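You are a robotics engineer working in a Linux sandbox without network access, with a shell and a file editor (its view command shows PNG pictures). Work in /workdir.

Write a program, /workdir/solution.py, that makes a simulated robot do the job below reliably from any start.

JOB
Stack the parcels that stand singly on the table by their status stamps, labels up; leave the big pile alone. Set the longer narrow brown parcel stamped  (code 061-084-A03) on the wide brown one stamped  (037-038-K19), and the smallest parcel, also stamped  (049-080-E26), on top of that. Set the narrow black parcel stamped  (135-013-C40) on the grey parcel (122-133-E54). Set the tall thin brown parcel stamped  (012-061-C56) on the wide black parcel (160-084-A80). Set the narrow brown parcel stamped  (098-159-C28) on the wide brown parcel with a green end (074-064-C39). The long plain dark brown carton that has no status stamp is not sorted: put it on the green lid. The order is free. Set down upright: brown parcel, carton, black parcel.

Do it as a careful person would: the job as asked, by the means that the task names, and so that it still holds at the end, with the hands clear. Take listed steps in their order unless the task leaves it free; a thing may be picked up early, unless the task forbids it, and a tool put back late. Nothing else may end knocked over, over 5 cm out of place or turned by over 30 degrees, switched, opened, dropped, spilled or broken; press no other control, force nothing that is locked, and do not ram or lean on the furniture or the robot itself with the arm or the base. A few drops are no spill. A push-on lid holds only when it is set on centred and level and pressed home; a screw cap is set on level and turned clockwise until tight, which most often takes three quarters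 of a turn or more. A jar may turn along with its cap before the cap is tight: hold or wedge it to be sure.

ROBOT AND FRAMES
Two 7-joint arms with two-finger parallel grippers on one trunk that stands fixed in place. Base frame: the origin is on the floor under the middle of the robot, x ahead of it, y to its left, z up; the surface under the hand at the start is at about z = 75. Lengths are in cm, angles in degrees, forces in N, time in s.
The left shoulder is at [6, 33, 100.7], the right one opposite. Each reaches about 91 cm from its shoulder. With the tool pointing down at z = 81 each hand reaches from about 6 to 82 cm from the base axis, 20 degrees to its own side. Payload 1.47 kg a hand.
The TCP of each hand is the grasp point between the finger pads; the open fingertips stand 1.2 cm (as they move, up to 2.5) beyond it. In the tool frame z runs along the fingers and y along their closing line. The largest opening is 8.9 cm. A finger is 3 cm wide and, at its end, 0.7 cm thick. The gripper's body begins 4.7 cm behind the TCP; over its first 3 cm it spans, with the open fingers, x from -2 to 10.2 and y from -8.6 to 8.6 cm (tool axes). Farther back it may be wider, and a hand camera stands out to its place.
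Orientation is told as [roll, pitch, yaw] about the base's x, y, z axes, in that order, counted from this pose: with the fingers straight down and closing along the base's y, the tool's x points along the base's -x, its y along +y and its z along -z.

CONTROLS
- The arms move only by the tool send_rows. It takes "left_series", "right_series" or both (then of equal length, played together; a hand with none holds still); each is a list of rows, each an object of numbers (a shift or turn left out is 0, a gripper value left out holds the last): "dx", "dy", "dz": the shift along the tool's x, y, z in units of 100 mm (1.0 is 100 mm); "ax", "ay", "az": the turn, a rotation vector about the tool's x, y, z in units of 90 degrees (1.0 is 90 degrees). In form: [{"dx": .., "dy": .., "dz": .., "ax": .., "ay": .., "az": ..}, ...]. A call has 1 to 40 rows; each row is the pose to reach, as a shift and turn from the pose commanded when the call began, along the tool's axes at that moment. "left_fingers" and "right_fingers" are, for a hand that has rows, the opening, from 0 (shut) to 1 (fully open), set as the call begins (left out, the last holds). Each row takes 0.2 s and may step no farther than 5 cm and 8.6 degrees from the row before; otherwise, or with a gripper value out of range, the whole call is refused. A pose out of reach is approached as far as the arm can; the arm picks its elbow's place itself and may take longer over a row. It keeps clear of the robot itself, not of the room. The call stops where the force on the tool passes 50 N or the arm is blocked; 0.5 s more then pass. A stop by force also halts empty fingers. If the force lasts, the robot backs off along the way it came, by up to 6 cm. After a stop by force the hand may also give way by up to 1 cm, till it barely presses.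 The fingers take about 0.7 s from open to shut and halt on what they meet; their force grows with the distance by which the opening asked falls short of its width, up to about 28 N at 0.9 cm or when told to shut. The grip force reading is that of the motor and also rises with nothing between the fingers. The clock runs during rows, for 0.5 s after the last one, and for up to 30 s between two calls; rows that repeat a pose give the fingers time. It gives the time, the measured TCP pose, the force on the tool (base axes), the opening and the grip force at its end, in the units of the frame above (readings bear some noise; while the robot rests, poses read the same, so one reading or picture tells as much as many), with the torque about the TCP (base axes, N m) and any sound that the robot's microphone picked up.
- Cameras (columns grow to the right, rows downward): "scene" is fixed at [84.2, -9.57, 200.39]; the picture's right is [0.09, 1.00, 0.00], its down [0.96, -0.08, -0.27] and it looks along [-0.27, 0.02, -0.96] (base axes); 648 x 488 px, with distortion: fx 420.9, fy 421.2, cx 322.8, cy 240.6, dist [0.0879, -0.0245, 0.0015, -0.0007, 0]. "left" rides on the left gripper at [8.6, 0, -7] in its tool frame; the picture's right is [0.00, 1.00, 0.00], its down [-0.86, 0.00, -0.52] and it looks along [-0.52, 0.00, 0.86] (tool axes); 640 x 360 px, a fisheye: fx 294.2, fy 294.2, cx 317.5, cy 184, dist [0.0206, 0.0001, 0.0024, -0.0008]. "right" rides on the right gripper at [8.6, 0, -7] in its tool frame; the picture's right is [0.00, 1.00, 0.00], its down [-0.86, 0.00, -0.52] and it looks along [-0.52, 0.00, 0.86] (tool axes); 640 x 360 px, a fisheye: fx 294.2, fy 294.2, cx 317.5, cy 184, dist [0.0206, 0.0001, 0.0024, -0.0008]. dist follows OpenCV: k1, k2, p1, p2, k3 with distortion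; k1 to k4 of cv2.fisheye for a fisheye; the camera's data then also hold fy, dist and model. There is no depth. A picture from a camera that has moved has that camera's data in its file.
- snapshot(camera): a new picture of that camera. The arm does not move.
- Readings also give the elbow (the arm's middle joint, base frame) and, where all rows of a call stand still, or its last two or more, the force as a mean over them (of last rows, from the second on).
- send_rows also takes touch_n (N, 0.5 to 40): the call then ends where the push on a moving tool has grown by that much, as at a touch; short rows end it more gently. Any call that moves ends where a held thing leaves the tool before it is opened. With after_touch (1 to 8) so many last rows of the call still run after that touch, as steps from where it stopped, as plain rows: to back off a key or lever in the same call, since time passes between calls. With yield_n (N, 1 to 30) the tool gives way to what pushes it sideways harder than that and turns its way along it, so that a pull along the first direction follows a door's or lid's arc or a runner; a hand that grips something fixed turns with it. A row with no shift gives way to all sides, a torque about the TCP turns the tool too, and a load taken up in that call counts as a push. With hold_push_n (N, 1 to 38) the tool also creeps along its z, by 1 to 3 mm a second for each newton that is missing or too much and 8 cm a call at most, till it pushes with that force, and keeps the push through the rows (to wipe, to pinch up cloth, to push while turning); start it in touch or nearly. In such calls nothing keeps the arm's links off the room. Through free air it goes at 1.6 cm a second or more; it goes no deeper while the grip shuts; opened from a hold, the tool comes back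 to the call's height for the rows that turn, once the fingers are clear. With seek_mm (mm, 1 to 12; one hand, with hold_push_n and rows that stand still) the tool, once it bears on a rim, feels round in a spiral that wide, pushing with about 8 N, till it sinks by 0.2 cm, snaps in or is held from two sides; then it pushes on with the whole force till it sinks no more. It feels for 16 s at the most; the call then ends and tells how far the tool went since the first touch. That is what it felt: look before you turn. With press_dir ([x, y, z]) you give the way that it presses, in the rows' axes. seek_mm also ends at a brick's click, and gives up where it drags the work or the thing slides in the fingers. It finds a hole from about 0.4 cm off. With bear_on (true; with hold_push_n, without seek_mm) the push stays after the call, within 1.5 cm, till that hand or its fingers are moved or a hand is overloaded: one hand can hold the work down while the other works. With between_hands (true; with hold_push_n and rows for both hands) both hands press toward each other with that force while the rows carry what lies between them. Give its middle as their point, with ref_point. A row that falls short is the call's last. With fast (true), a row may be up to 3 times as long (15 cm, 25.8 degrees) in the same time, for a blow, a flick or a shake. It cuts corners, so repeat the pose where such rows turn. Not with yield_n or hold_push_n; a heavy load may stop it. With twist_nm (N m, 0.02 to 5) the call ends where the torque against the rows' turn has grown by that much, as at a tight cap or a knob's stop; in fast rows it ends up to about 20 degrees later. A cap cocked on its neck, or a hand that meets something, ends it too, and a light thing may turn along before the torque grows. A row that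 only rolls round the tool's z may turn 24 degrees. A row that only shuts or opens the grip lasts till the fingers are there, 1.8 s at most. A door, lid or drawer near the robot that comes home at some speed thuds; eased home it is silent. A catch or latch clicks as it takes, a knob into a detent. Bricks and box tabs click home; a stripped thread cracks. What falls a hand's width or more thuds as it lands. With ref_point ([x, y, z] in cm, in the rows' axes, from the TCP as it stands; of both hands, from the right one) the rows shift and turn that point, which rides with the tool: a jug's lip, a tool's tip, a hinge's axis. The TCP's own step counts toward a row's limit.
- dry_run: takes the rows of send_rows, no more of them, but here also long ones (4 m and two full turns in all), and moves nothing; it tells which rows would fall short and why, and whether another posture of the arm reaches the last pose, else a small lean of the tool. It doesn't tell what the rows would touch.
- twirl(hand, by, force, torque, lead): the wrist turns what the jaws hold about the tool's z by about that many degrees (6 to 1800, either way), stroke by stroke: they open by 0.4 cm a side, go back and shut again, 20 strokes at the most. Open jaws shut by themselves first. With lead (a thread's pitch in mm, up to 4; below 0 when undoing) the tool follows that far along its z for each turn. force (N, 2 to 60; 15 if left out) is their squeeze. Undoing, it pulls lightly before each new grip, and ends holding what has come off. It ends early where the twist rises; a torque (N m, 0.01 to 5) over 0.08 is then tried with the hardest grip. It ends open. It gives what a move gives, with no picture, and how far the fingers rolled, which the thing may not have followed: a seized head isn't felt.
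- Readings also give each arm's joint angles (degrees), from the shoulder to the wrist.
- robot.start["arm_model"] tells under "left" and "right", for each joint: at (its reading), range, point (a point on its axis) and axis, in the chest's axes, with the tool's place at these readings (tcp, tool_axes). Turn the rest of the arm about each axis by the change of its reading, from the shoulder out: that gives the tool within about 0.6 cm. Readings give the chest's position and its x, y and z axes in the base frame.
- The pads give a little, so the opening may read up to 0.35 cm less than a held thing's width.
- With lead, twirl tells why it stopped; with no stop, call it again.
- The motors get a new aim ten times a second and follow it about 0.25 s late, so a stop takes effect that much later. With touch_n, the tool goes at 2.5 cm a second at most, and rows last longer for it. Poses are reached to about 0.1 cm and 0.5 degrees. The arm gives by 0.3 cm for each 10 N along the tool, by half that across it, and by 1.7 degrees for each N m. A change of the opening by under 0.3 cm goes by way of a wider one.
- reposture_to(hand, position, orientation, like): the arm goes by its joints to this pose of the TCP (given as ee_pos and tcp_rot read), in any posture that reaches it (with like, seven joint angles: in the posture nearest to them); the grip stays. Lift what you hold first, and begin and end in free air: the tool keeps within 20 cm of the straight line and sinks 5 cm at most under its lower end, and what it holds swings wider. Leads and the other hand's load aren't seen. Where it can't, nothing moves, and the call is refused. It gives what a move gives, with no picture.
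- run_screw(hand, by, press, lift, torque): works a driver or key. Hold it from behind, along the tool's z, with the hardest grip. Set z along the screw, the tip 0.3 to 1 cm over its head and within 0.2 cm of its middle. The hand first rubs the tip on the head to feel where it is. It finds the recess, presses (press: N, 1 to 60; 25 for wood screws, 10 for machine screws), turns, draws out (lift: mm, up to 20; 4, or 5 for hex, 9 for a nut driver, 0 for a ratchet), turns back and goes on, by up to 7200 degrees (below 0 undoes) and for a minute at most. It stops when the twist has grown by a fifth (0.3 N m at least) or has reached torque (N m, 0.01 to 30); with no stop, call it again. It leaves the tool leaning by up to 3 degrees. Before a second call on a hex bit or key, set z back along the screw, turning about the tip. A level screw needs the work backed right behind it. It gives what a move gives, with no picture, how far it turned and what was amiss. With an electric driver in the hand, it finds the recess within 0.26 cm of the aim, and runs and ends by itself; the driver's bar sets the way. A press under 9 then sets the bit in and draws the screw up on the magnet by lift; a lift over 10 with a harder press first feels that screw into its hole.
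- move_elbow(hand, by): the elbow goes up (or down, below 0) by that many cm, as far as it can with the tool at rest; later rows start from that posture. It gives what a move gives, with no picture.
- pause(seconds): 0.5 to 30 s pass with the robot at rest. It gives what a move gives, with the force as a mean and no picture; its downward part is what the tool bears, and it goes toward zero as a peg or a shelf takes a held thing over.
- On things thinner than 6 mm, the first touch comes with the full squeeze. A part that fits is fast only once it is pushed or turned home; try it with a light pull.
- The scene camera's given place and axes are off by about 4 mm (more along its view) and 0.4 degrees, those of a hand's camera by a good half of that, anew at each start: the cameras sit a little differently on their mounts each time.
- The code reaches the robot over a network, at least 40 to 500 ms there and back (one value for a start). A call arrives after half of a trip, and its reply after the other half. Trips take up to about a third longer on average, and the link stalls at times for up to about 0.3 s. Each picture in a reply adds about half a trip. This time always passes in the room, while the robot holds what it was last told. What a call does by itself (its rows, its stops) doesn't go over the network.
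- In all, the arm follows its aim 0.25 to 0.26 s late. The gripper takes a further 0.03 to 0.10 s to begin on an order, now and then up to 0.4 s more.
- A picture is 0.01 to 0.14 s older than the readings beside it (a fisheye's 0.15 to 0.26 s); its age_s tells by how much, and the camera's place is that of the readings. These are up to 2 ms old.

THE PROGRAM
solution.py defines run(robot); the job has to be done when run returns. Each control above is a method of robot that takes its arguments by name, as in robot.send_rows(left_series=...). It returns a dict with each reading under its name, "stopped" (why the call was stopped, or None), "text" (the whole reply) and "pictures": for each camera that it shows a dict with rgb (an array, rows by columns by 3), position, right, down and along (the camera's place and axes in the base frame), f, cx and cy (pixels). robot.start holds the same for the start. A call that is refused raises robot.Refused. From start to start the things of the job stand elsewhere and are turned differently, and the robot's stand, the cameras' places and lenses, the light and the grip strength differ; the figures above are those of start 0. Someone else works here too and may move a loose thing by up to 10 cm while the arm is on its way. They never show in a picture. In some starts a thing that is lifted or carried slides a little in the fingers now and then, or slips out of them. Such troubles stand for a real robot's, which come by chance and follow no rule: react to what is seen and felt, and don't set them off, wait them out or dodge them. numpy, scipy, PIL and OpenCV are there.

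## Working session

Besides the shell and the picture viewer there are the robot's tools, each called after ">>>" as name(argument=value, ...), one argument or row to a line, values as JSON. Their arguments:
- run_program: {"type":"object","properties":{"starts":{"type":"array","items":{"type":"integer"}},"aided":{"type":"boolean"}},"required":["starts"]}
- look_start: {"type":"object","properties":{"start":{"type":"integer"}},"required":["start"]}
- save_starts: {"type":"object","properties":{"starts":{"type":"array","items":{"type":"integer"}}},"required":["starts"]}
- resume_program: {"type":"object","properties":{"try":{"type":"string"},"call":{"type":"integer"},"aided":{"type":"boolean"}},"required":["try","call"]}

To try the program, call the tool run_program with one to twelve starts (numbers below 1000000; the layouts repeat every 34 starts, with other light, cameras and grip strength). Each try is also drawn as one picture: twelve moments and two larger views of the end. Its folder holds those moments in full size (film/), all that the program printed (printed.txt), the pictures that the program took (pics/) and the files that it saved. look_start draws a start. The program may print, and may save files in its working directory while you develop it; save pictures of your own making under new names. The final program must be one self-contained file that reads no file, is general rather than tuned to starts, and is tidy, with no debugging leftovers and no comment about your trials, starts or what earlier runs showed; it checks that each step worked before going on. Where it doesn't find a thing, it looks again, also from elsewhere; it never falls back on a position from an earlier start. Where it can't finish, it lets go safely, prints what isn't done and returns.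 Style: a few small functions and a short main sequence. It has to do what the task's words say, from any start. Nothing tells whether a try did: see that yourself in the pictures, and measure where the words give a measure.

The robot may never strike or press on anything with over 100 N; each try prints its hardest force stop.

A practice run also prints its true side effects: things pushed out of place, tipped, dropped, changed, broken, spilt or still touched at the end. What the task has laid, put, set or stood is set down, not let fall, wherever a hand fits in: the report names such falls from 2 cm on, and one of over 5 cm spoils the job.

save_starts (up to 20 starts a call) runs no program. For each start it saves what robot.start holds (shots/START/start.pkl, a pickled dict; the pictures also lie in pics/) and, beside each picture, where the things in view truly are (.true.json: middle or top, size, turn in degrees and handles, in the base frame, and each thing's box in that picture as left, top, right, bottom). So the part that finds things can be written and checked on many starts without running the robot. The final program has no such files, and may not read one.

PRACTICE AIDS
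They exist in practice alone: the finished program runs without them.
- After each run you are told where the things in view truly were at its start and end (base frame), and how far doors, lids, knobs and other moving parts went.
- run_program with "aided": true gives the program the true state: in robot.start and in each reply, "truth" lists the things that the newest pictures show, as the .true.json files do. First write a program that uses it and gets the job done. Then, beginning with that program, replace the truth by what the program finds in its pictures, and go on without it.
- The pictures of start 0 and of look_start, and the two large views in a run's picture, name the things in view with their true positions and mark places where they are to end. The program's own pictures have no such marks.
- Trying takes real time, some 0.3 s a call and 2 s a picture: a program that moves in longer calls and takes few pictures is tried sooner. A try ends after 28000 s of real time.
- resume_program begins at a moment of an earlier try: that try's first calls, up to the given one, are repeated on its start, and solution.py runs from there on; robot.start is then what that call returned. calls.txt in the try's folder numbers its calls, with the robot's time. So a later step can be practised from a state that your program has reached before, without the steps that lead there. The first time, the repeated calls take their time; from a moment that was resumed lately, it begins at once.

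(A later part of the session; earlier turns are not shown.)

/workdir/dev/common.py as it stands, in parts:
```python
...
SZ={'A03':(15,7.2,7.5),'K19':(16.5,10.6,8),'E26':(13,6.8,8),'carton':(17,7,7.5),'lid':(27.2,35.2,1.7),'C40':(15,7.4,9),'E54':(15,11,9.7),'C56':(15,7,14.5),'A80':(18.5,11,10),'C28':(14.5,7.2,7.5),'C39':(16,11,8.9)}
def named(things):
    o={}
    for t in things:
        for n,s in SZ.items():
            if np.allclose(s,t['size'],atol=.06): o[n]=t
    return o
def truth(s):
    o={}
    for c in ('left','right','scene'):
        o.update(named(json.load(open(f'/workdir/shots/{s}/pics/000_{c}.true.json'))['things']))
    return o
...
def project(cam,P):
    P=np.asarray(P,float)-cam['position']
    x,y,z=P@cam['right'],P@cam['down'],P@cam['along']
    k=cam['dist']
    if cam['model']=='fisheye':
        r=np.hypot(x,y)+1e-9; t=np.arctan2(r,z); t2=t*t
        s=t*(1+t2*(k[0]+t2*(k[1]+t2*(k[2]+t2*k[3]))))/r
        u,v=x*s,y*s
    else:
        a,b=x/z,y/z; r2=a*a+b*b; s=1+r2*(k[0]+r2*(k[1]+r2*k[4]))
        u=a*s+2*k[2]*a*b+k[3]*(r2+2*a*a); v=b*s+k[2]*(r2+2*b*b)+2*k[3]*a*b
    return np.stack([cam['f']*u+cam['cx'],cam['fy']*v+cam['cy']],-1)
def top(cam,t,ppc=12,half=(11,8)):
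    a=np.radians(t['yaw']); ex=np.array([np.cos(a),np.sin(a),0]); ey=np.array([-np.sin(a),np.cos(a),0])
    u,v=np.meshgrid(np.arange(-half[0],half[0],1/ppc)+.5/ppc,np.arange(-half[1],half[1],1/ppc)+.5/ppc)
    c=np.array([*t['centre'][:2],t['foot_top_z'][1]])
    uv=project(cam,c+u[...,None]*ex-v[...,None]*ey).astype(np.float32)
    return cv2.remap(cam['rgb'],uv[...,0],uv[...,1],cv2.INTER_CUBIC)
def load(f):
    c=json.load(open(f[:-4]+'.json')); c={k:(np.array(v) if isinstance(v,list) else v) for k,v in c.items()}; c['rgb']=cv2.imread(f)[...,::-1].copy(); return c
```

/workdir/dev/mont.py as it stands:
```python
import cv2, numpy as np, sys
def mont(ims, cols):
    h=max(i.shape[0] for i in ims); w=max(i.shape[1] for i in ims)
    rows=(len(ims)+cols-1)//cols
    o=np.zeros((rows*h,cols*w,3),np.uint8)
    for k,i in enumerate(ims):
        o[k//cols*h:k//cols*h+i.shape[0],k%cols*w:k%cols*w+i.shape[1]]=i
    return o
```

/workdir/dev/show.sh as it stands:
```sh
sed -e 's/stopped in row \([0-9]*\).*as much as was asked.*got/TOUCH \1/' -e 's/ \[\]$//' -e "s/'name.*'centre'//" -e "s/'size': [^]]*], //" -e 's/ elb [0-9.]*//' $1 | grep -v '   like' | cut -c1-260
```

```bash
cd /workdir; sh dev/show.sh runs/007_start2/printed.txt | grep -E -A14 "PLAN E26" | cut -c1-200| head -48; echo; sh dev/show.sh runs/007_start2/printed.txt | grep -E "RESULT|PLAN" | cut -c1-150;  sh dev/show.sh runs/007_start3/printed.txt | grep -E -B2 -A7 "left the tool" | grep -E "inhand|RESULT|left the" | cut -c1-150; sh dev/show.sh runs/007_start5/printed.txt | grep -B4  "CHANGED" | cut -c1-100
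```

```text
PLAN E26 A03 right cost 2.1 lean 33 [0.  0.  1.8]
follow t54 r [73.1, 1.35, 112.14] err 0.18 0.2 F [0.2, 0.1, -0.8] [-0.02, 0.01, 0.02] gap 8.84 0.1 q [10, 46, 31, 41, -6, 68, -29] 
swing t57 r [26.53, 15.3, 111.93] err 0.08 0.1 F [-0.4, 0.5, 0.8] [-0.02, 0.0, 0.02] gap 8.84 0.0 q [45, -4, 33, 103, -31, 69, 76] 
follow t59 r [26.4, 15.33, 91.83] err 0.11 0.0 F [0.1, -0.4, 0.1] [0.0, -0.01, 0.01] gap 8.84 0.0 q [51, 7, 27, 123, -49, 46, 99] 
dry every row is in reach
follow t61 r [26.52, 15.28, 86.41] err 0.09 0.1 F [0.5, -0.7, 0.6] [0.02, 0.0, -0.02] gap 8.84 0.0 q [52, 14, 25, 125, -58, 43, 108] 
follow t65 r [26.43, 15.28, 80.86] err 0.09 0.0 F [1.1, -0.2, 1.2] [0.0, -0.01, 0.03] gap 8.84 0.1 q [54, 21, 22, 124, -67, 41, 117] 
fingers t67 r [26.47, 15.23, 80.88] err 0.00 0.0 F [0.01, 0.01, 0.28] [-0.1, 0.18, 0.03] gap 6.81 27.4 q [54, 21, 22, 124, -67, 40, 117] 
  inhand shut [ 0.02 -0.04  0.08] tilt 0 [75.0, 83.0]
follow t70 r [26.58, 15.34, 99.28] err 0.09 0.0 F [0.0, 0.1, -1.6] [-0.03, -0.02, -0.01] gap 6.81 28.7 q [50, 1, 28, 119, -39, 53, 88] 
  inhand lifted [0.23 0.02 4.08] tilt 0 [89.4, 97.4]
follow t73 r [33.81, 13.33, 99.46] err 43.82 39.8 F [1.3, -0.5, -0.2] [0.08, 0.17, 0.03] gap 0.0 22.6 q [44, -1, 22, 122, -37, 42, 73] stopped in row 5 (right hand): the held thing left the tool; the 
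  inhand carried [-1.44  3.1  18.66] tilt 0 [75.0, 83.0]
fingers t76 r [33.5, 13.51, 99.39] err 0.00 0.0 F [-0.11, -0.04, 0.09] [0.0, 0.01, 0.02] gap 8.85 0.0 q [44, -1, 23, 122, -37, 42, 73] 
follow t78 r [33.44, 13.51, 107.64] err 0.08 0.0 F [-0.7, 0.6, 0.2] [0.0, -0.07, 0.0] gap 8.85 0.1 q [44, -5, 23, 113, -29, 53, 64] 
--
PLAN E26 A03 right cost 2.1 lean 33 [0.  0.  1.8]
follow t80 r [33.45, 13.5, 111.99] err 0.02 0.0 F [0.9, -0.3, -0.1] [0.02, -0.05, 0.01] gap 8.85 0.1 q [44, -5, 23, 107, -27, 59, 60] 
swing t82 r [31.82, 16.13, 111.99] err 0.04 0.3 F [-0.4, 0.3, 1.1] [-0.04, 0.01, -0.04] gap 8.85 0.0 q [68, 1, 5, 99, -32, 66, 72] 
follow t84 r [31.71, 16.05, 91.74] err 0.12 0.3 F [0.7, -0.2, 0.6] [0.03, -0.02, 0.02] gap 8.85 0.1 q [66, 10, 5, 120, -46, 42, 92] 
dry every row is in reach
follow t87 r [31.8, 16.07, 86.59] err 0.09 0.2 F [-0.6, -0.6, 0.9] [-0.02, 0.01, -0.05] gap 8.85 0.0 q [66, 16, 3, 121, -53, 37, 99] 
follow t90 r [31.78, 16.09, 80.7] err 0.10 0.4 F [-0.1, 0.0, 0.2] [-0.01, -0.02, 0.02] gap 8.85 0.1 q [67, 23, 1, 120, -60, 32, 109] 
fingers t92 r [31.77, 16.07, 80.74] err 0.00 0.0 F [0.0, -0.05, 0.15] [-0.03, -0.05, -0.04] gap 6.78 28.2 q [67, 23, 1, 120, -60, 32, 108] 
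  inhand shut [ 0.13  0.   -0.06] tilt 0 [75.0, 83.0]
follow t96 r [31.86, 16.01, 99.28] err 0.11 0.3 F [0.4, -0.3, -1.6] [0.0, -0.02, -0.01] gap 6.78 27.8 q [64, 4, 7, 115, -39, 50, 83] 
  inhand lifted [ 0.14 -0.04 -0.02] tilt 0 [93.5, 101.5]
follow t102 r [76.45, 2.95, 99.25] err 0.38 0.2 F [-0.5, -0.1, -2.3] [-0.01, 0.04, 0.0] gap 6.78 27.3 q [16, 51, 14, 50, 10, 53, -39] 
  inhand carried [ 0.07 -0.01  0.05] tilt 0 [93.4, 101.5]
follow t107 r [76.26, 2.69, 96.27] err 1.52 0.3 F [0.3, 0.2, -0.7] [-0.14, 0.0, 0.03] gap 6.78 26.7 q [15, 50, 14, 56, 10, 48, -40] TOUCH 20
  inhand set [ 0.11  0.03 -0.03] tilt 0 [90.5, 98.5]

PLAN A03 K19 right cost 9.9 lean 24 [-1.5  0.   2.4]
PLAN A03 K19 right cost 2.8 lean 33 [0.  0.  1.5]
  RESULT A03 [ 0.1   0.1  -0.05] {: [76.3, 2.6, 86.7], 'yaw': 57.0, 'tilt': 0, 'foot_top_z': [83.0, 90.5]}
PLAN E26 A03 right cost 2.1 lean 33 [0.  0.  1.8]
  RESULT E26 [-44.5   13.5  -15.45] {: [31.8, 16.1, 79.0], 'yaw': -169.0, 'tilt': 0, 'foot_top_z': [75.0, 83.0]}
PLAN E26 A03 right cost 2.1 lean 33 [0.  0.  1.8]
  RESULT E26 [0.   0.1  0.05] {: [76.3, 2.7, 94.5], 'yaw': -123.0, 'tilt': 0, 'foot_top_z': [90.5, 98.5]}
PLAN carton lid right cost 0.5 lean 12 [0.  0.  0.4]
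  RESULT carton [ 0.2 -0.1  0. ] {: [78.2, -29.0, 80.4], 'yaw': 171.0, 'tilt': 0, 'foot_top_z': [76.7, 84.2]}
PLAN C28 C39 left cost 0.8 lean -22 [0. 0. 1.]
  RESULT C28 [ 0.  -0.1 -0. ] {: [53.3, 29.9, 87.6], 'yaw': -116.0, 'tilt': 0, 'foot_top_z': [83.9, 91.4]}
PLAN C56 A80 left cost 0.2 lean 0 [0.  0.  3.8]
  RESULT C56 [ -0.2    0.2  -10.05] {: [57.6, 8.5, 82.2], 'yaw': 91.0, 'tilt': 0, 'foot_top_z': [75.0, 89.5]}
PLAN C56 A80 left cost 2.2 lean 0 [0. 0. 6.]
  RESULT C56 [ 0.1   0.1  -0.05] {: [66.9, 11.0, 92.2], 'yaw': 92.0, 'tilt': 0, 'foot_top_z': [85.0, 99.5]}
PLAN C40 E54 left cost 0.8 lean 24 [0.  0.  1.7]
  RESULT C40 [-18.9    2.8   -9.65] {: [30.3, -23.2, 79.5], 'yaw': 116.0, 'tilt': 0, 'foot_top_z': [75.0, 84.0]}
PLAN C40 E54 left cost 0.8 lean 24 [0.  0.  1.7]
  RESULT C40 [0.   0.   0.05] {: [49.2, -26.0, 89.2], 'yaw': 179.0, 'tilt': 0, 'foot_top_z': [84.7, 93.7]}
  inhand shut [0.02 0.02 0.01] tilt 0 [75.0, 83.0]
follow t66 r [36.1, 13.65, 91.07] err 8.68 0.5 F [0.1, 0.4, 0.9] [0.05, 0.01, -0.03] gap 0.0 19.7 q [97, 37, -35, 87, -17, 77, 118] stopped in row 8 (
  inhand lifted [-0.12  0.04  9.77] tilt 0 [75.0, 83.0]
  inhand carried [-0.12  0.04  9.77] tilt 0 [75.0, 83.0]
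  RESULT E26 [-46.9   13.1  -15.45] {: [37.1, 12.7, 79.0], 'yaw': 135.0, 'tilt': 0, 'foot_top_z': [75.0, 83.0]}
  inhand lifted [-0.15 -0.01  0.03] tilt 1 [87.6, 95.3]
follow t121 r [54.43, -37.09, 93.39] err 36.43 66.9 F [0.1, 0.9, -0.2] [0.01, -0.01, -0.01] gap 0.0 21.3 q [-12, 2, 22, 128, -52, 54, 111] stopped in 
  inhand carried [-0.51  9.55 12.64] tilt 0 [75.0, 82.5]
  RESULT carton [-46.4  -4.9  -1.7] {: [45.0, -39.6, 78.7], 'yaw': -87.0, 'tilt': 0, 'foot_top_z': [75.0, 82.5]}
  inhand lifted [-0.05  0.04 -0.02] tilt 0 [87.6, 96.6]
follow t238 r [40.56, -28.67, 93.22] err 23.60 40.1 F [-0.2, -0.5, -1.0] [0.04, 0.02, -0.02] gap 0.0 21.0 q [19, -14, -14, 135, 1, 68, 22] stopped in 
  inhand carried [-7.05  6.29 12.62] tilt 0 [75.0, 84.0]
  RESULT C40 [-25.1   21.5   -9.65] {: [33.4, -22.5, 79.5], 'yaw': -179.0, 'tilt': 0, 'foot_top_z': [75.0, 84.0]}
  inhand shut [ 0.03 -0.03  0.1 ] tilt 0 [75.0, 84.0]
follow t260 r [33.39, -22.52, 93.02] err 0.23 0.3 F [0.2, 0.0, 0.5] [0.04, 0.0, 0.03] gap 0.0 21.7 q [26, -24, -7, 145, 1, 69, 18] stopped in row 9 (r
  inhand lifted [3.100e-01 1.000e-02 1.242e+01] tilt 0 [75.0, 84.0]
  inhand carried [3.100e-01 1.000e-02 1.242e+01] tilt 0 [75.0, 84.0]
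  RESULT C40 [-24.8   21.5   -9.65] {: [33.7, -22.5, 79.5], 'yaw': -179.0, 'tilt': 0, 'foot_top_z': [75.0, 84.0]}
follow t47 r [51.39, -25.84, 111.96] err 0.14 0.1 F [0.0, 0.9, -0.6] [-0.01, 0.04, -0.01] gap 8.87 0
swing t50 r [17.36, -57.48, 115.77] err 0.09 0.2 F [0.3, 0.7, 0.1] [-0.01, 0.0, -0.01] gap 8.87 0.1 
swing t54 l [48.67, -24.19, 112.04] err 0.08 0.2 F [-0.2, 0.0, -0.1] [0.03, -0.01, 0.02] gap 8.86 0.
follow t57 l [48.73, -24.21, 91.75] err 0.05 0.1 F [0.1, -0.3, 0.1] [-0.01, 0.0, -0.02] gap 8.86 0.1
  CHANGED E54 [ 64.5 -18.   79.8] 137 {: [64.4, -10.6, 79.8], 'yaw': 135.0, 'tilt': 0, 'foot_top_z':
```

View /workdir/runs/007_start2/film.png

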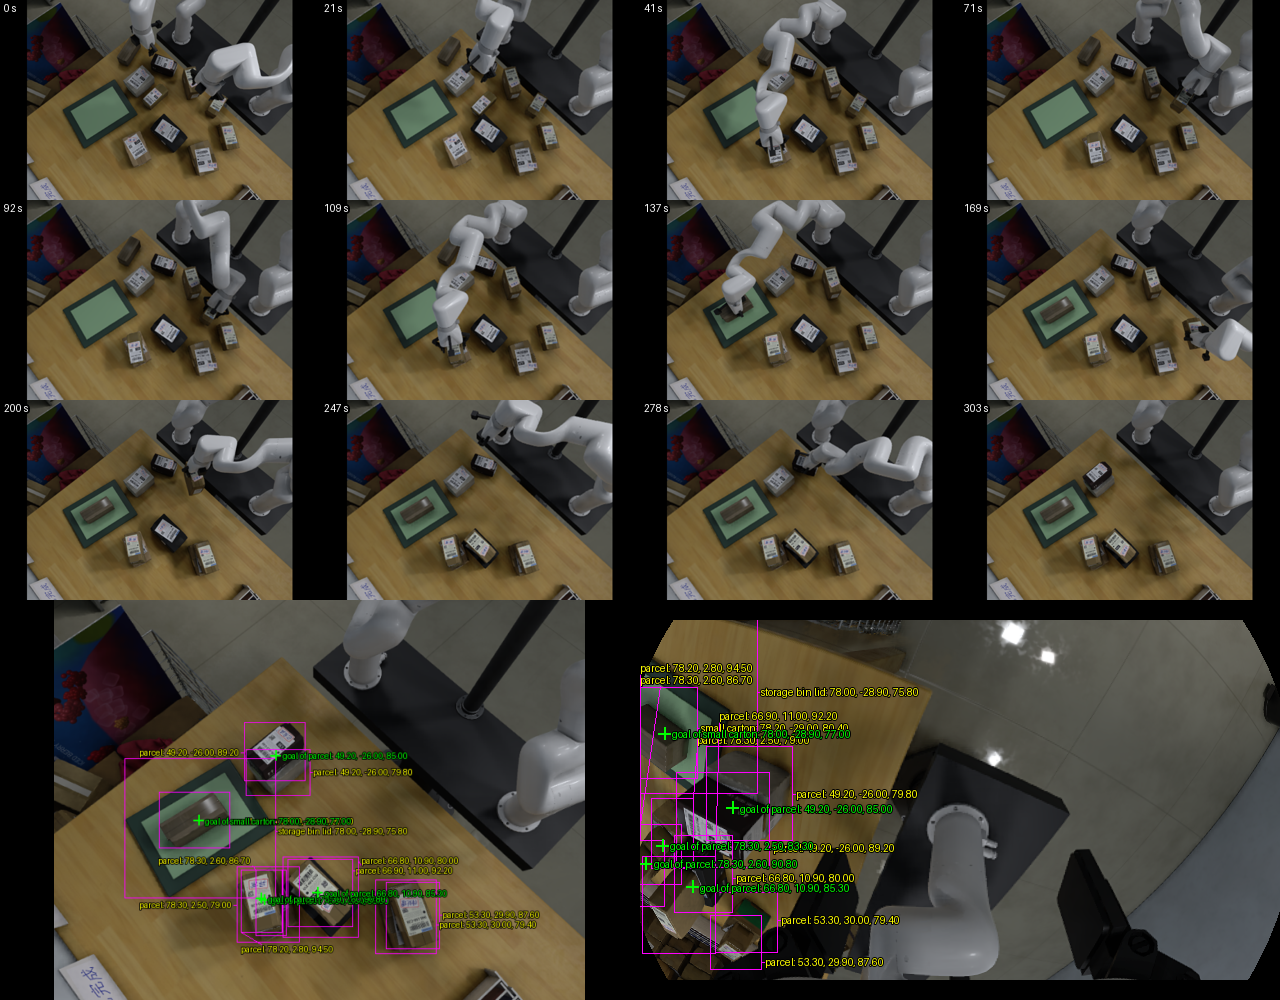

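```bash
cd /workdir; sh dev/show.sh runs/007_start2/printed.txt | grep -E -A19 "PLAN C56" | cut -c1-150| sed -n 7,20p; for s in 1 2 3 5 6 9 11 13; do sh dev/show.sh runs/007_start$s/printed.txt | awk -v s=$s '/PLAN/{p=$2" "$8} /inhand/{gsub(/[][]/," "); if (($3>0.4||$3<-0.4||$5>0.4||$7>2)&&$5<8) print s,p,$0}' ; done | cut -c1-100
```

```text
follow t195 l [28.31, -3.43, 86.05] err 0.03 0.2 F [-0.8, 0.7, -0.3] [-0.02, 0.0, -0.04] gap 8.9 0.1 q [54, 1, 5, 135, 0, 44, -62] 
fingers t197 l [28.31, -3.43, 86.07] err 0.00 0.0 F [-0.09, -0.04, 0.5] [-0.18, -0.07, 0.03] gap 6.96 27.9 q [54, 1, 5, 135, 0, 44, -62] 
  inhand shut [-0.02 -0.02 -0.08] tilt 0 [75.0, 89.5]
follow t200 l [28.26, -3.34, 99.07] err 0.08 0.2 F [-0.2, -0.3, -3.0] [-0.03, -0.02, -0.03] gap 6.96 28.4 q [60, -9, -1, 123, 0, 66, -62] 
  inhand lifted [-0.05  0.01  4.32] tilt 0 [83.7, 98.2]
follow t204 l [57.88, 8.17, 98.85] err 0.29 0.9 F [-2.5, 0.0, -3.0] [-0.09, 0.32, -0.13] gap 6.96 27.7 q [38, 21, -15, 87, 6, 74, -67] 
  CHANGED A03 [76.3  2.6 86.7] 57 {: [78.0, 2.6, 86.7], 'yaw': 59.0, 'tilt': 0, 'foot_top_z': [83.0, 90.5]}
  CHANGED K19 [76.2  2.5 79. ] 71 {: [78.0, 2.5, 79.0], 'yaw': 74.0, 'tilt': 0, 'foot_top_z': [75.0, 83.0]}
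  CHANGED E26 [76.3  2.7 94.5] -123 {: [78.0, 2.8, 94.5], 'yaw': -120.0, 'tilt': 0, 'foot_top_z': [90.5, 98.5]}
  CHANGED A80 [57.8  8.3 80. ] -88 {: [66.6, 10.9, 80.0], 'yaw': -89.0, 'tilt': 0, 'foot_top_z': [75.0, 85.0]}
  inhand carried [-0.03 -0.18  4.3 ] tilt 1 [83.4, 98.1]
follow t210 l [57.81, 8.28, 94.56] err 0.05 0.5 F [-2.8, 0.7, -2.8] [0.01, 0.28, -0.14] gap 6.96 27.9 q [41, 22, -18, 93, 7, 66, -67] 
  inhand set [-0.12 -0.01  4.31] tilt 1 [79.1, 93.8]
fingers t212 l [57.86, 8.3, 94.63] err 0.00 0.0 F [-0.24, 0.09, -0.52] [-0.02, 0.01, 0.01] gap 8.84 0.1 q [41, 22, -18, 94, 7, 66, -67] 
2 E26 33   inhand lifted  0.23 0.02 4.08  tilt 0  89.4, 97.4 
2 C56 0   inhand lifted  -0.05  0.01  4.32  tilt 0  83.7, 98.2 
2 C56 0   inhand carried  -0.03 -0.18  4.3   tilt 1  83.4, 98.1 
2 C56 0   inhand set  -0.12 -0.01  4.31  tilt 1  79.1, 93.8 
5 E26 40   inhand set  -0.11 -0.01  0.85  tilt 1  90.5, 98.7 
5 C40 12   inhand carried  -0.01  0.04  0.46  tilt 1  87.0, 96.3 
5 C40 12   inhand set  0.03 0.01 0.52  tilt 0  84.7, 93.7 
```

```bash
cd /workdir; cat >> dev/common.py <<'E'
import glob,os
def shots(run):
    """(file, truth) of each snapshot of an aided run"""
    T=json.load(open(run+'/truths.json')); fs=sorted(glob.glob(run+'/pics/*.png'),key=lambda f:int(os.path.basename(f).split('_')[0]))
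    out=[(f,named(T[0])) for f in fs[:3]]+[(f,named(t)) for f,t in zip(fs[3:],T[1:])]
    assert len(fs)-3==len(T)-1,(run,len(fs),len(T))
    return out
E
ls runs/007_start1 | tr '\n' ' '; cat > dev/avg.py <<'E'
import sys; sys.path.insert(0,'dev')
from common import *
from mont import mont
S=[]
for r in glob.glob('runs/00[67]_*'): S+=[x for x in shots(r) if 'scene' not in x[0]]
for s in (0,4,11): S+=[(f,truth(s)) for f in sorted(glob.glob(f'runs/004_start{s}/pics/*.png'))[6:]]
ppc=30; out={}
for n in SZ:
    if n=='lid': continue
    c=[]
    for f,T in S:
        if n not in T or abs(T[n]['foot_top_z'][0]-75)>.1: continue
        t=T[n]; cam=json.load(open(f[:-4]+'.json')); cam={k:(np.array(v) if isinstance(v,list) else v) for k,v in cam.items()}
        if any(o is not t and np.hypot(*(np.array(o['centre'][:2])-t['centre'][:2]))<12 and o['foot_top_z'][0]>77 for o in T.values()): continue
        p=np.array([*t['centre'][:2],t['foot_top_z'][1]]); a=np.radians(t['yaw']); ex=np.array([np.cos(a),np.sin(a),0]); ey=np.array([-np.sin(a),np.cos(a),0])
        uv=project(cam,[p+i*ex*t['size'][0]/2+j*ey*t['size'][1]/2 for i in(-1,1) for j in (-1,1)])
        d=cam['position']-p
        if uv[:,1].min()>0 and uv[:,1].max()<250 and uv[:,0].min()>40 and uv[:,0].max()<600 and d[2]>13: c.append((np.linalg.norm(d)**2/d[2],f,t))
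    c.sort(key=lambda x:x[0]); c=c[:14 if t['size'][1]<8 else 7]
    ims=[top(load(f),t,ppc,(10,6.5)).astype(np.float32) for _,f,t in c]
    ref=ims[0]; g=lambda i:cv2.GaussianBlur(i.mean(2),(0,0),3)
    m=np.zeros(ref.shape[:2],np.uint8); L,W=t['size'][:2]; m[int((6.5-W/2)*ppc):int((6.5+W/2)*ppc),int((10-L/2)*ppc):int((10+L/2)*ppc)]=1
    Ws=[];keep=[]
    for i in ims:
        try:
            cc,w=cv2.findTransformECC(g(ref),g(i),np.eye(2,3,dtype=np.float32),cv2.MOTION_AFFINE,(3,100,1e-5),m,1)
            if cc>.8: Ws.append(np.vstack([w,[0,0,1]])); keep.append(i)
        except Exception as e: pass
    mean=np.linalg.inv(np.mean(Ws,0))
    al=[cv2.warpAffine(i,(w@mean)[:2],ref.shape[1::-1],flags=cv2.WARP_INVERSE_MAP|cv2.INTER_CUBIC) for i,w in zip(keep,Ws)]
    al=[i/np.percentile(i[m>0],85,axis=0)*(235 if n!='carton' else np.array([130,112,90])) for i in al]
    out[n]=np.clip(np.median(al,0),0,255).astype(np.uint8); print(n,len(al),round(c[0][0]),round(c[-1][0]))
pickle.dump(out,open('dev/avg.pkl','wb'))
ims=[]
for n,i in out.items():
    i=i[...,::-1].copy(); L,W=SZ[n][:2]
    cv2.rectangle(i,(int((10-L/2)*ppc),int((6.5-W/2)*ppc)),(int((10+L/2)*ppc),int((6.5+W/2)*ppc)),(0,255,0),1)
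    for x in range(-9,10):
        for y in range(-6,7): cv2.circle(i,(int((10+x)*ppc),int((6.5-y)*ppc)),1+(x==0 or y==0),(255,0,255),-1)
    cv2.putText(i,n,(3,20),0,.7,(0,255,255),2); ims.append(i)
cv2.imwrite('dev/a.png',mont(ims,3))
E
python3 dev/avg.py
```

```text
calls.txt film film.png pics printed.txt solution.py truths.json A03 14 35 79
K19 2 57 58
E26 11 18 67
carton 1 23 131
C40 13 20 42
E54 4 30 54
C56 14 21 53
A80 5 31 42
C28 13 24 54
C39 5 49 70
```

View /workdir/dev/a.png

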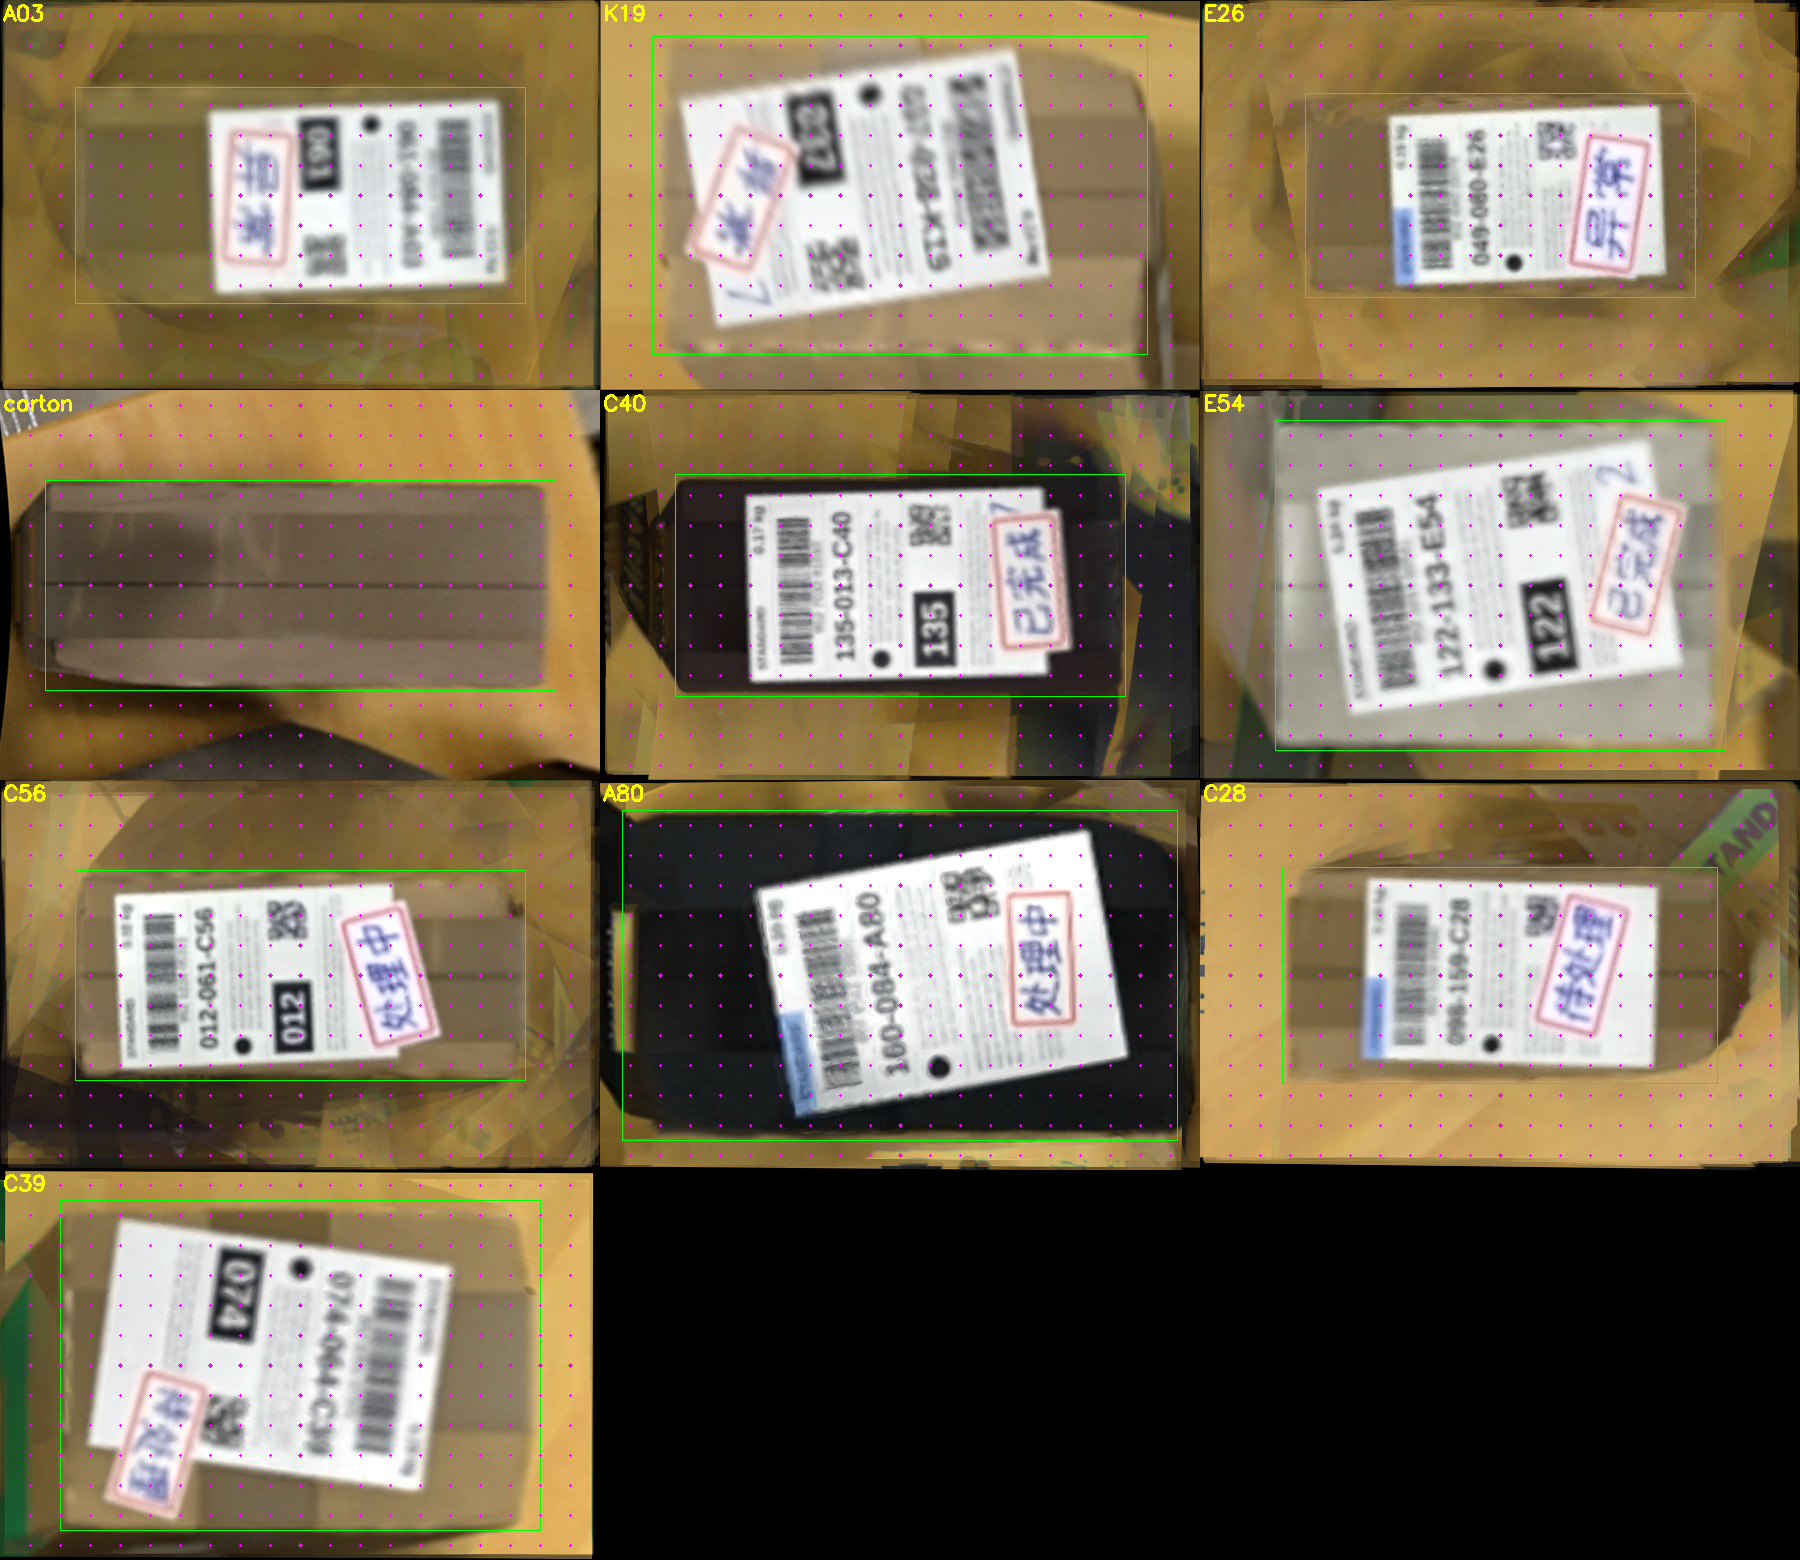

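```bash
cd /workdir && ls && ls src dev runs && cat src/a_geom.py src/c_plan.py
```

```text
dev
pics
runs
shots
solution.py
src
start0
dev:
a.png
avg.pkl
avg.py
b.png
common.py
kin.py
m0.png
m9.png
mont.py
plantest.py
show.sh

runs:
002_start0
003_start0
004_start0
004_start11
004_start4
005_start4
006_start0
007_start1
007_start11
007_start13
007_start2
007_start3
007_start5
007_start6
007_start9

src:
a_geom.py
c_plan.py
d_move.py
e_aided.py
import itertools
from collections import namedtuple

import cv2
import numpy as np
from scipy.optimize import minimize
from scipy.spatial.transform import Rotation

TABLE = 75.0
SIZE = {'A03': (15, 7.2, 7.5), 'K19': (16.5, 10.6, 8), 'E26': (13, 6.8, 8), 'carton': (17, 7, 7.5), 'lid': (35.2, 27.2, 1.7),
        'C40': (15, 7.4, 9), 'E54': (15, 11, 9.7), 'C56': (15, 7, 14.5), 'A80': (18.5, 11, 10), 'C28': (14.5, 7.2, 7.5), 'C39': (16, 11, 8.9)}
SIZE = {k: np.array(v, float) for k, v in SIZE.items()}
GOES_ON = {'A03': 'K19', 'E26': 'A03', 'carton': 'lid', 'C28': 'C39', 'C56': 'A80', 'C40': 'E54'}
X, Y, Z = np.eye(3)


def spin(axis, degrees):
    return cv2.Rodrigues(np.radians(degrees) * axis)[0]


def frame(position, rotation=np.eye(3)):
    pose = np.eye(4)
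    pose[:3, :3], pose[:3, 3] = rotation, position
    return pose


def apply(pose, points):
    return points @ pose[:3, :3].T + pose[:3, 3]


def raised(pose, by):
    return frame(by * Z) @ pose


def bearing(vector):
    return np.degrees(np.arctan2(vector[1], vector[0]))


def wrap(degrees, period=360):
    return (degrees + period / 2) % period - period / 2


def upright(name, x, y, yaw, floor=TABLE):
    return frame([x, y, floor + SIZE[name][2] / 2], spin(Z, yaw))


def top_of(name, pose):
    return pose[2, 3] + abs(pose[2, :3]) @ SIZE[name] / 2


def distance(points, name, pose):
    """Signed distance from each point to the thing's box."""
    beyond = abs((points - pose[:3, 3]) @ pose[:3, :3]) - SIZE[name] / 2
    return np.linalg.norm(np.maximum(beyond, 0), axis=-1) + np.minimum(beyond.max(-1), 0)


SHOULDER = {'left': np.array([6, 33, 100.7]), 'right': np.array([6, -33, 100.7])}
WRIST_BACK, WRIST_ASIDE = 24.7, 7.6
NEAREST, FARTHEST = 18.0, 63.9
CAMERA_AHEAD = np.diag([1., -1, -1])
FINGERS = np.array([(x, s * 5.2, z, .7) for s in (-1, 1) for x in (-.8, .8) for z in (.9, -.8, -2.5)]
                   + [(0, s * y, z, .9) for s in (-1, 1) for y, z in ((5.8, -4), (6.8, -5.4), (7.7, -6.8))])
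PALM = np.array([(x, y, -5.2, .5) for x in np.linspace(-1.7, 1.7, 5) for y in np.linspace(-4.5, 4.5, 5)]
                + [(s * x, y, z, 1.1) for s in (-1, 1) for y in (-4, 0, 4) for x, z in ((1.8, -8), (2.5, -13))]
                + [(-5.2, y, z, .6) for y in (-1.2, 1.2) for z in (-9, -11.5)]
                + [(9.2, 0, -8.5, 2.2)] + [(0, 0, z, 4.5) for z in (-19, -24, -29)])
HAND = np.vstack([FINGERS, PALM])
ENDS = [frame([0, 0, 0], spin(Z, by)) for by in (0, 180)]
Plan = namedtuple('Plan', 'cost name hand grip goal base')


def wrist(hand, tool):
    back = tool[:3, 3] - WRIST_BACK * tool[:3, 2]
    aside = SHOULDER[hand] - back
    aside -= tool[:3, 2] * (aside @ tool[:3, 2])
    return back + WRIST_ASIDE * aside / np.linalg.norm(aside)


def stretch(hand, tool):
    return np.linalg.norm(wrist(hand, tool) - SHOULDER[hand])


def azimuth(hand, tool):
    return bearing(tool[:3, 3] - WRIST_BACK * tool[:3, 2] - SHOULDER[hand])


def twist(hand, tool):
    """How far the camera's side of the hand is turned from the direction in which the arm reaches."""
    return wrap(bearing(tool[:3, 1]) + 90 - azimuth(hand, tool))


def arm_balls(hand, tool):
    joint = wrist(hand, tool)
    arm = [(*(joint + share * (SHOULDER[hand] + 8 * Z - joint)), 6.5) for share in np.linspace(0, .7, 8)]
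    return np.vstack([np.c_[apply(tool, HAND[:, :3]), HAND[:, 3]], arm])


def room(balls, things):
    """The least gap between the balls (x, y, z, radius) and the things."""
    return min((distance(balls[:, :3], name, pose) - balls[:, 3]).min() for name, pose in things.items())


def without(things, *names):
    return {name: pose for name, pose in things.items() if name not in names}


def effort(hand, tool, things, headroom=3):
    """The cost of having the tool here; infinite where it can't be."""
    spans = [stretch(hand, raised(tool, by)) for by in (0, headroom)]
    turned = abs(twist(hand, tool))
    if min(spans) < NEAREST or max(spans) > FARTHEST or turned > 165:
        return np.inf
    gap = room(arm_balls(hand, tool), things)
    if gap < .2:
        return np.inf
    return (3 * max(0, 2 - gap) ** 2 + (turned / 130) ** 3 + .5 * max(0, max(spans) - 62)
            + .04 * max(0, 28 - min(spans)) ** 2)


def grips(name):
    """Ways to hold a thing across its width, as (cost, the tool's pose in the thing's frame)."""
    length, _, height = SIZE[name]
    for lean, back in itertools.product((-22, -11, 0, 12, 24, 33, 40, 46, 52), (-3, -1.5, 0, 1.5, 3, 4, 5)):
        fitting = []
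        for depth in (3.4, 2.8, 2.2, 1.7, 1.3, .9, .6):
            grip = frame([-back, 0, height / 2 - depth], spin(Y, -lean) @ CAMERA_AHEAD)
            gap = (distance(apply(grip, PALM[:, :3]), name, np.eye(4)) - PALM[:, 3]).min()
            if gap > .45 and abs(back) < length / 2 - 2 and (not fitting or depth == 1.3):
                fitting.append(((lean / 30) ** 2 + (back / 2.2) ** 2 + (3.4 - depth) ** 2 / 4, grip))
        yield from fitting


def seats(name, hand, things):
    """Poses of a thing on its base, as (cost, pose): best in the middle and in line with it."""
    base = GOES_ON[name]
    middle, yaw = things[base][:3, 3], bearing(things[base][:3, 0])
    outward = bearing(middle - SHOULDER[hand])
    give = 3 if base == 'lid' else 1
    for heading in [yaw, yaw + 180] + [outward + by for by in range(-40, 41, 10)]:
        askew = abs(np.sin(np.radians(heading - yaw)))
        for nearer in (0, 1, 2):
            x, y, _ = middle - give * nearer * spin(Z, outward) @ X
            cost = nearer ** 2 + (askew > .01) * .3 + askew * (8 if base in GOES_ON else 2.5) / give
            yield cost, upright(name, x, y, heading, top_of(base, things[base]))


def best_goal(hand, grip, goals, things, headroom):
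    """The cheapest of the goals, (cost, pose) in rising order, for a thing that is held so."""
    best, chosen = np.inf, None
    for cost, goal in goals:
        if cost >= best:
            break
        cost += effort(hand, goal @ grip, things, headroom)
        if cost < best:
            best, chosen = cost, goal
    return best, chosen


def cheapest(options):
    return sorted((option for option in options if option[0] < np.inf), key=lambda option: option[0])


def outline(name):
    length, width, height = SIZE[name] / 2
    return np.array([(x, y, z) for x in np.linspace(-length, length, 7) for y in (-width, 0, width)
                     for z in (-height, 0, height)])


def free_spots(name, things):
    """Poses on the bare table, among the other things but clear of them."""
    area = cv2.convexHull(np.float32([pose[:2, 3] for pose in things.values()]))
    for x, y in itertools.product(range(30, 85, 5), range(-60, 61, 5)):
        if cv2.pointPolygonTest(area, (x, y), True) > 0:
            for yaw in range(0, 180, 30):
                spot = upright(name, x, y, yaw)
                points = apply(spot, outline(name))
                if room(np.c_[points, np.zeros(len(points))], without(things, name)) > 2.5:
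                    yield spot


def plans(name, things):
    """The ways to move a thing, cheapest first: onto its base, or to a spot where it can be taken better."""
    others = without(things, name)
    headroom = 11 if name in GOES_ON.values() else 3
    takes, sets, found = [], [], []
    for hand in SHOULDER:
        goals = cheapest(seats(name, hand, things))
        for cost, grip in grips(name):
            to_set, goal = best_goal(hand, grip, goals, others, headroom)
            sets.append((cost + to_set, hand, grip))
            for end in ENDS:
                to_take = cost + effort(hand, things[name] @ end @ grip, others, 10)
                takes.append((to_take, hand, grip, end))
                if goal is not None:
                    found.append(Plan(to_take + to_set, name, hand, end @ grip, goal @ end, GOES_ON[name]))
    if min((plan.cost for plan in found), default=np.inf) > 7 and cheapest(sets):
        sets = cheapest(sets)[:5]
        onward = [(min(cost + effort(hand, spot @ end @ grip, others, 10) for cost, hand, grip in sets for end in ENDS), spot)
                  for spot in free_spots(name, things)]
        goals = cheapest((cost + np.linalg.norm((spot - things[name])[:2, 3]) / 40, spot @ end) for cost, spot in onward for end in ENDS)
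        for to_take, hand, grip, end in cheapest(takes)[:8]:
            to_set, goal = best_goal(hand, grip, goals, others, 10)
            if goal is not None:
                found.append(Plan(3 + to_take + to_set, name, hand, end @ grip, goal @ end, None))
    return cheapest(found)
```

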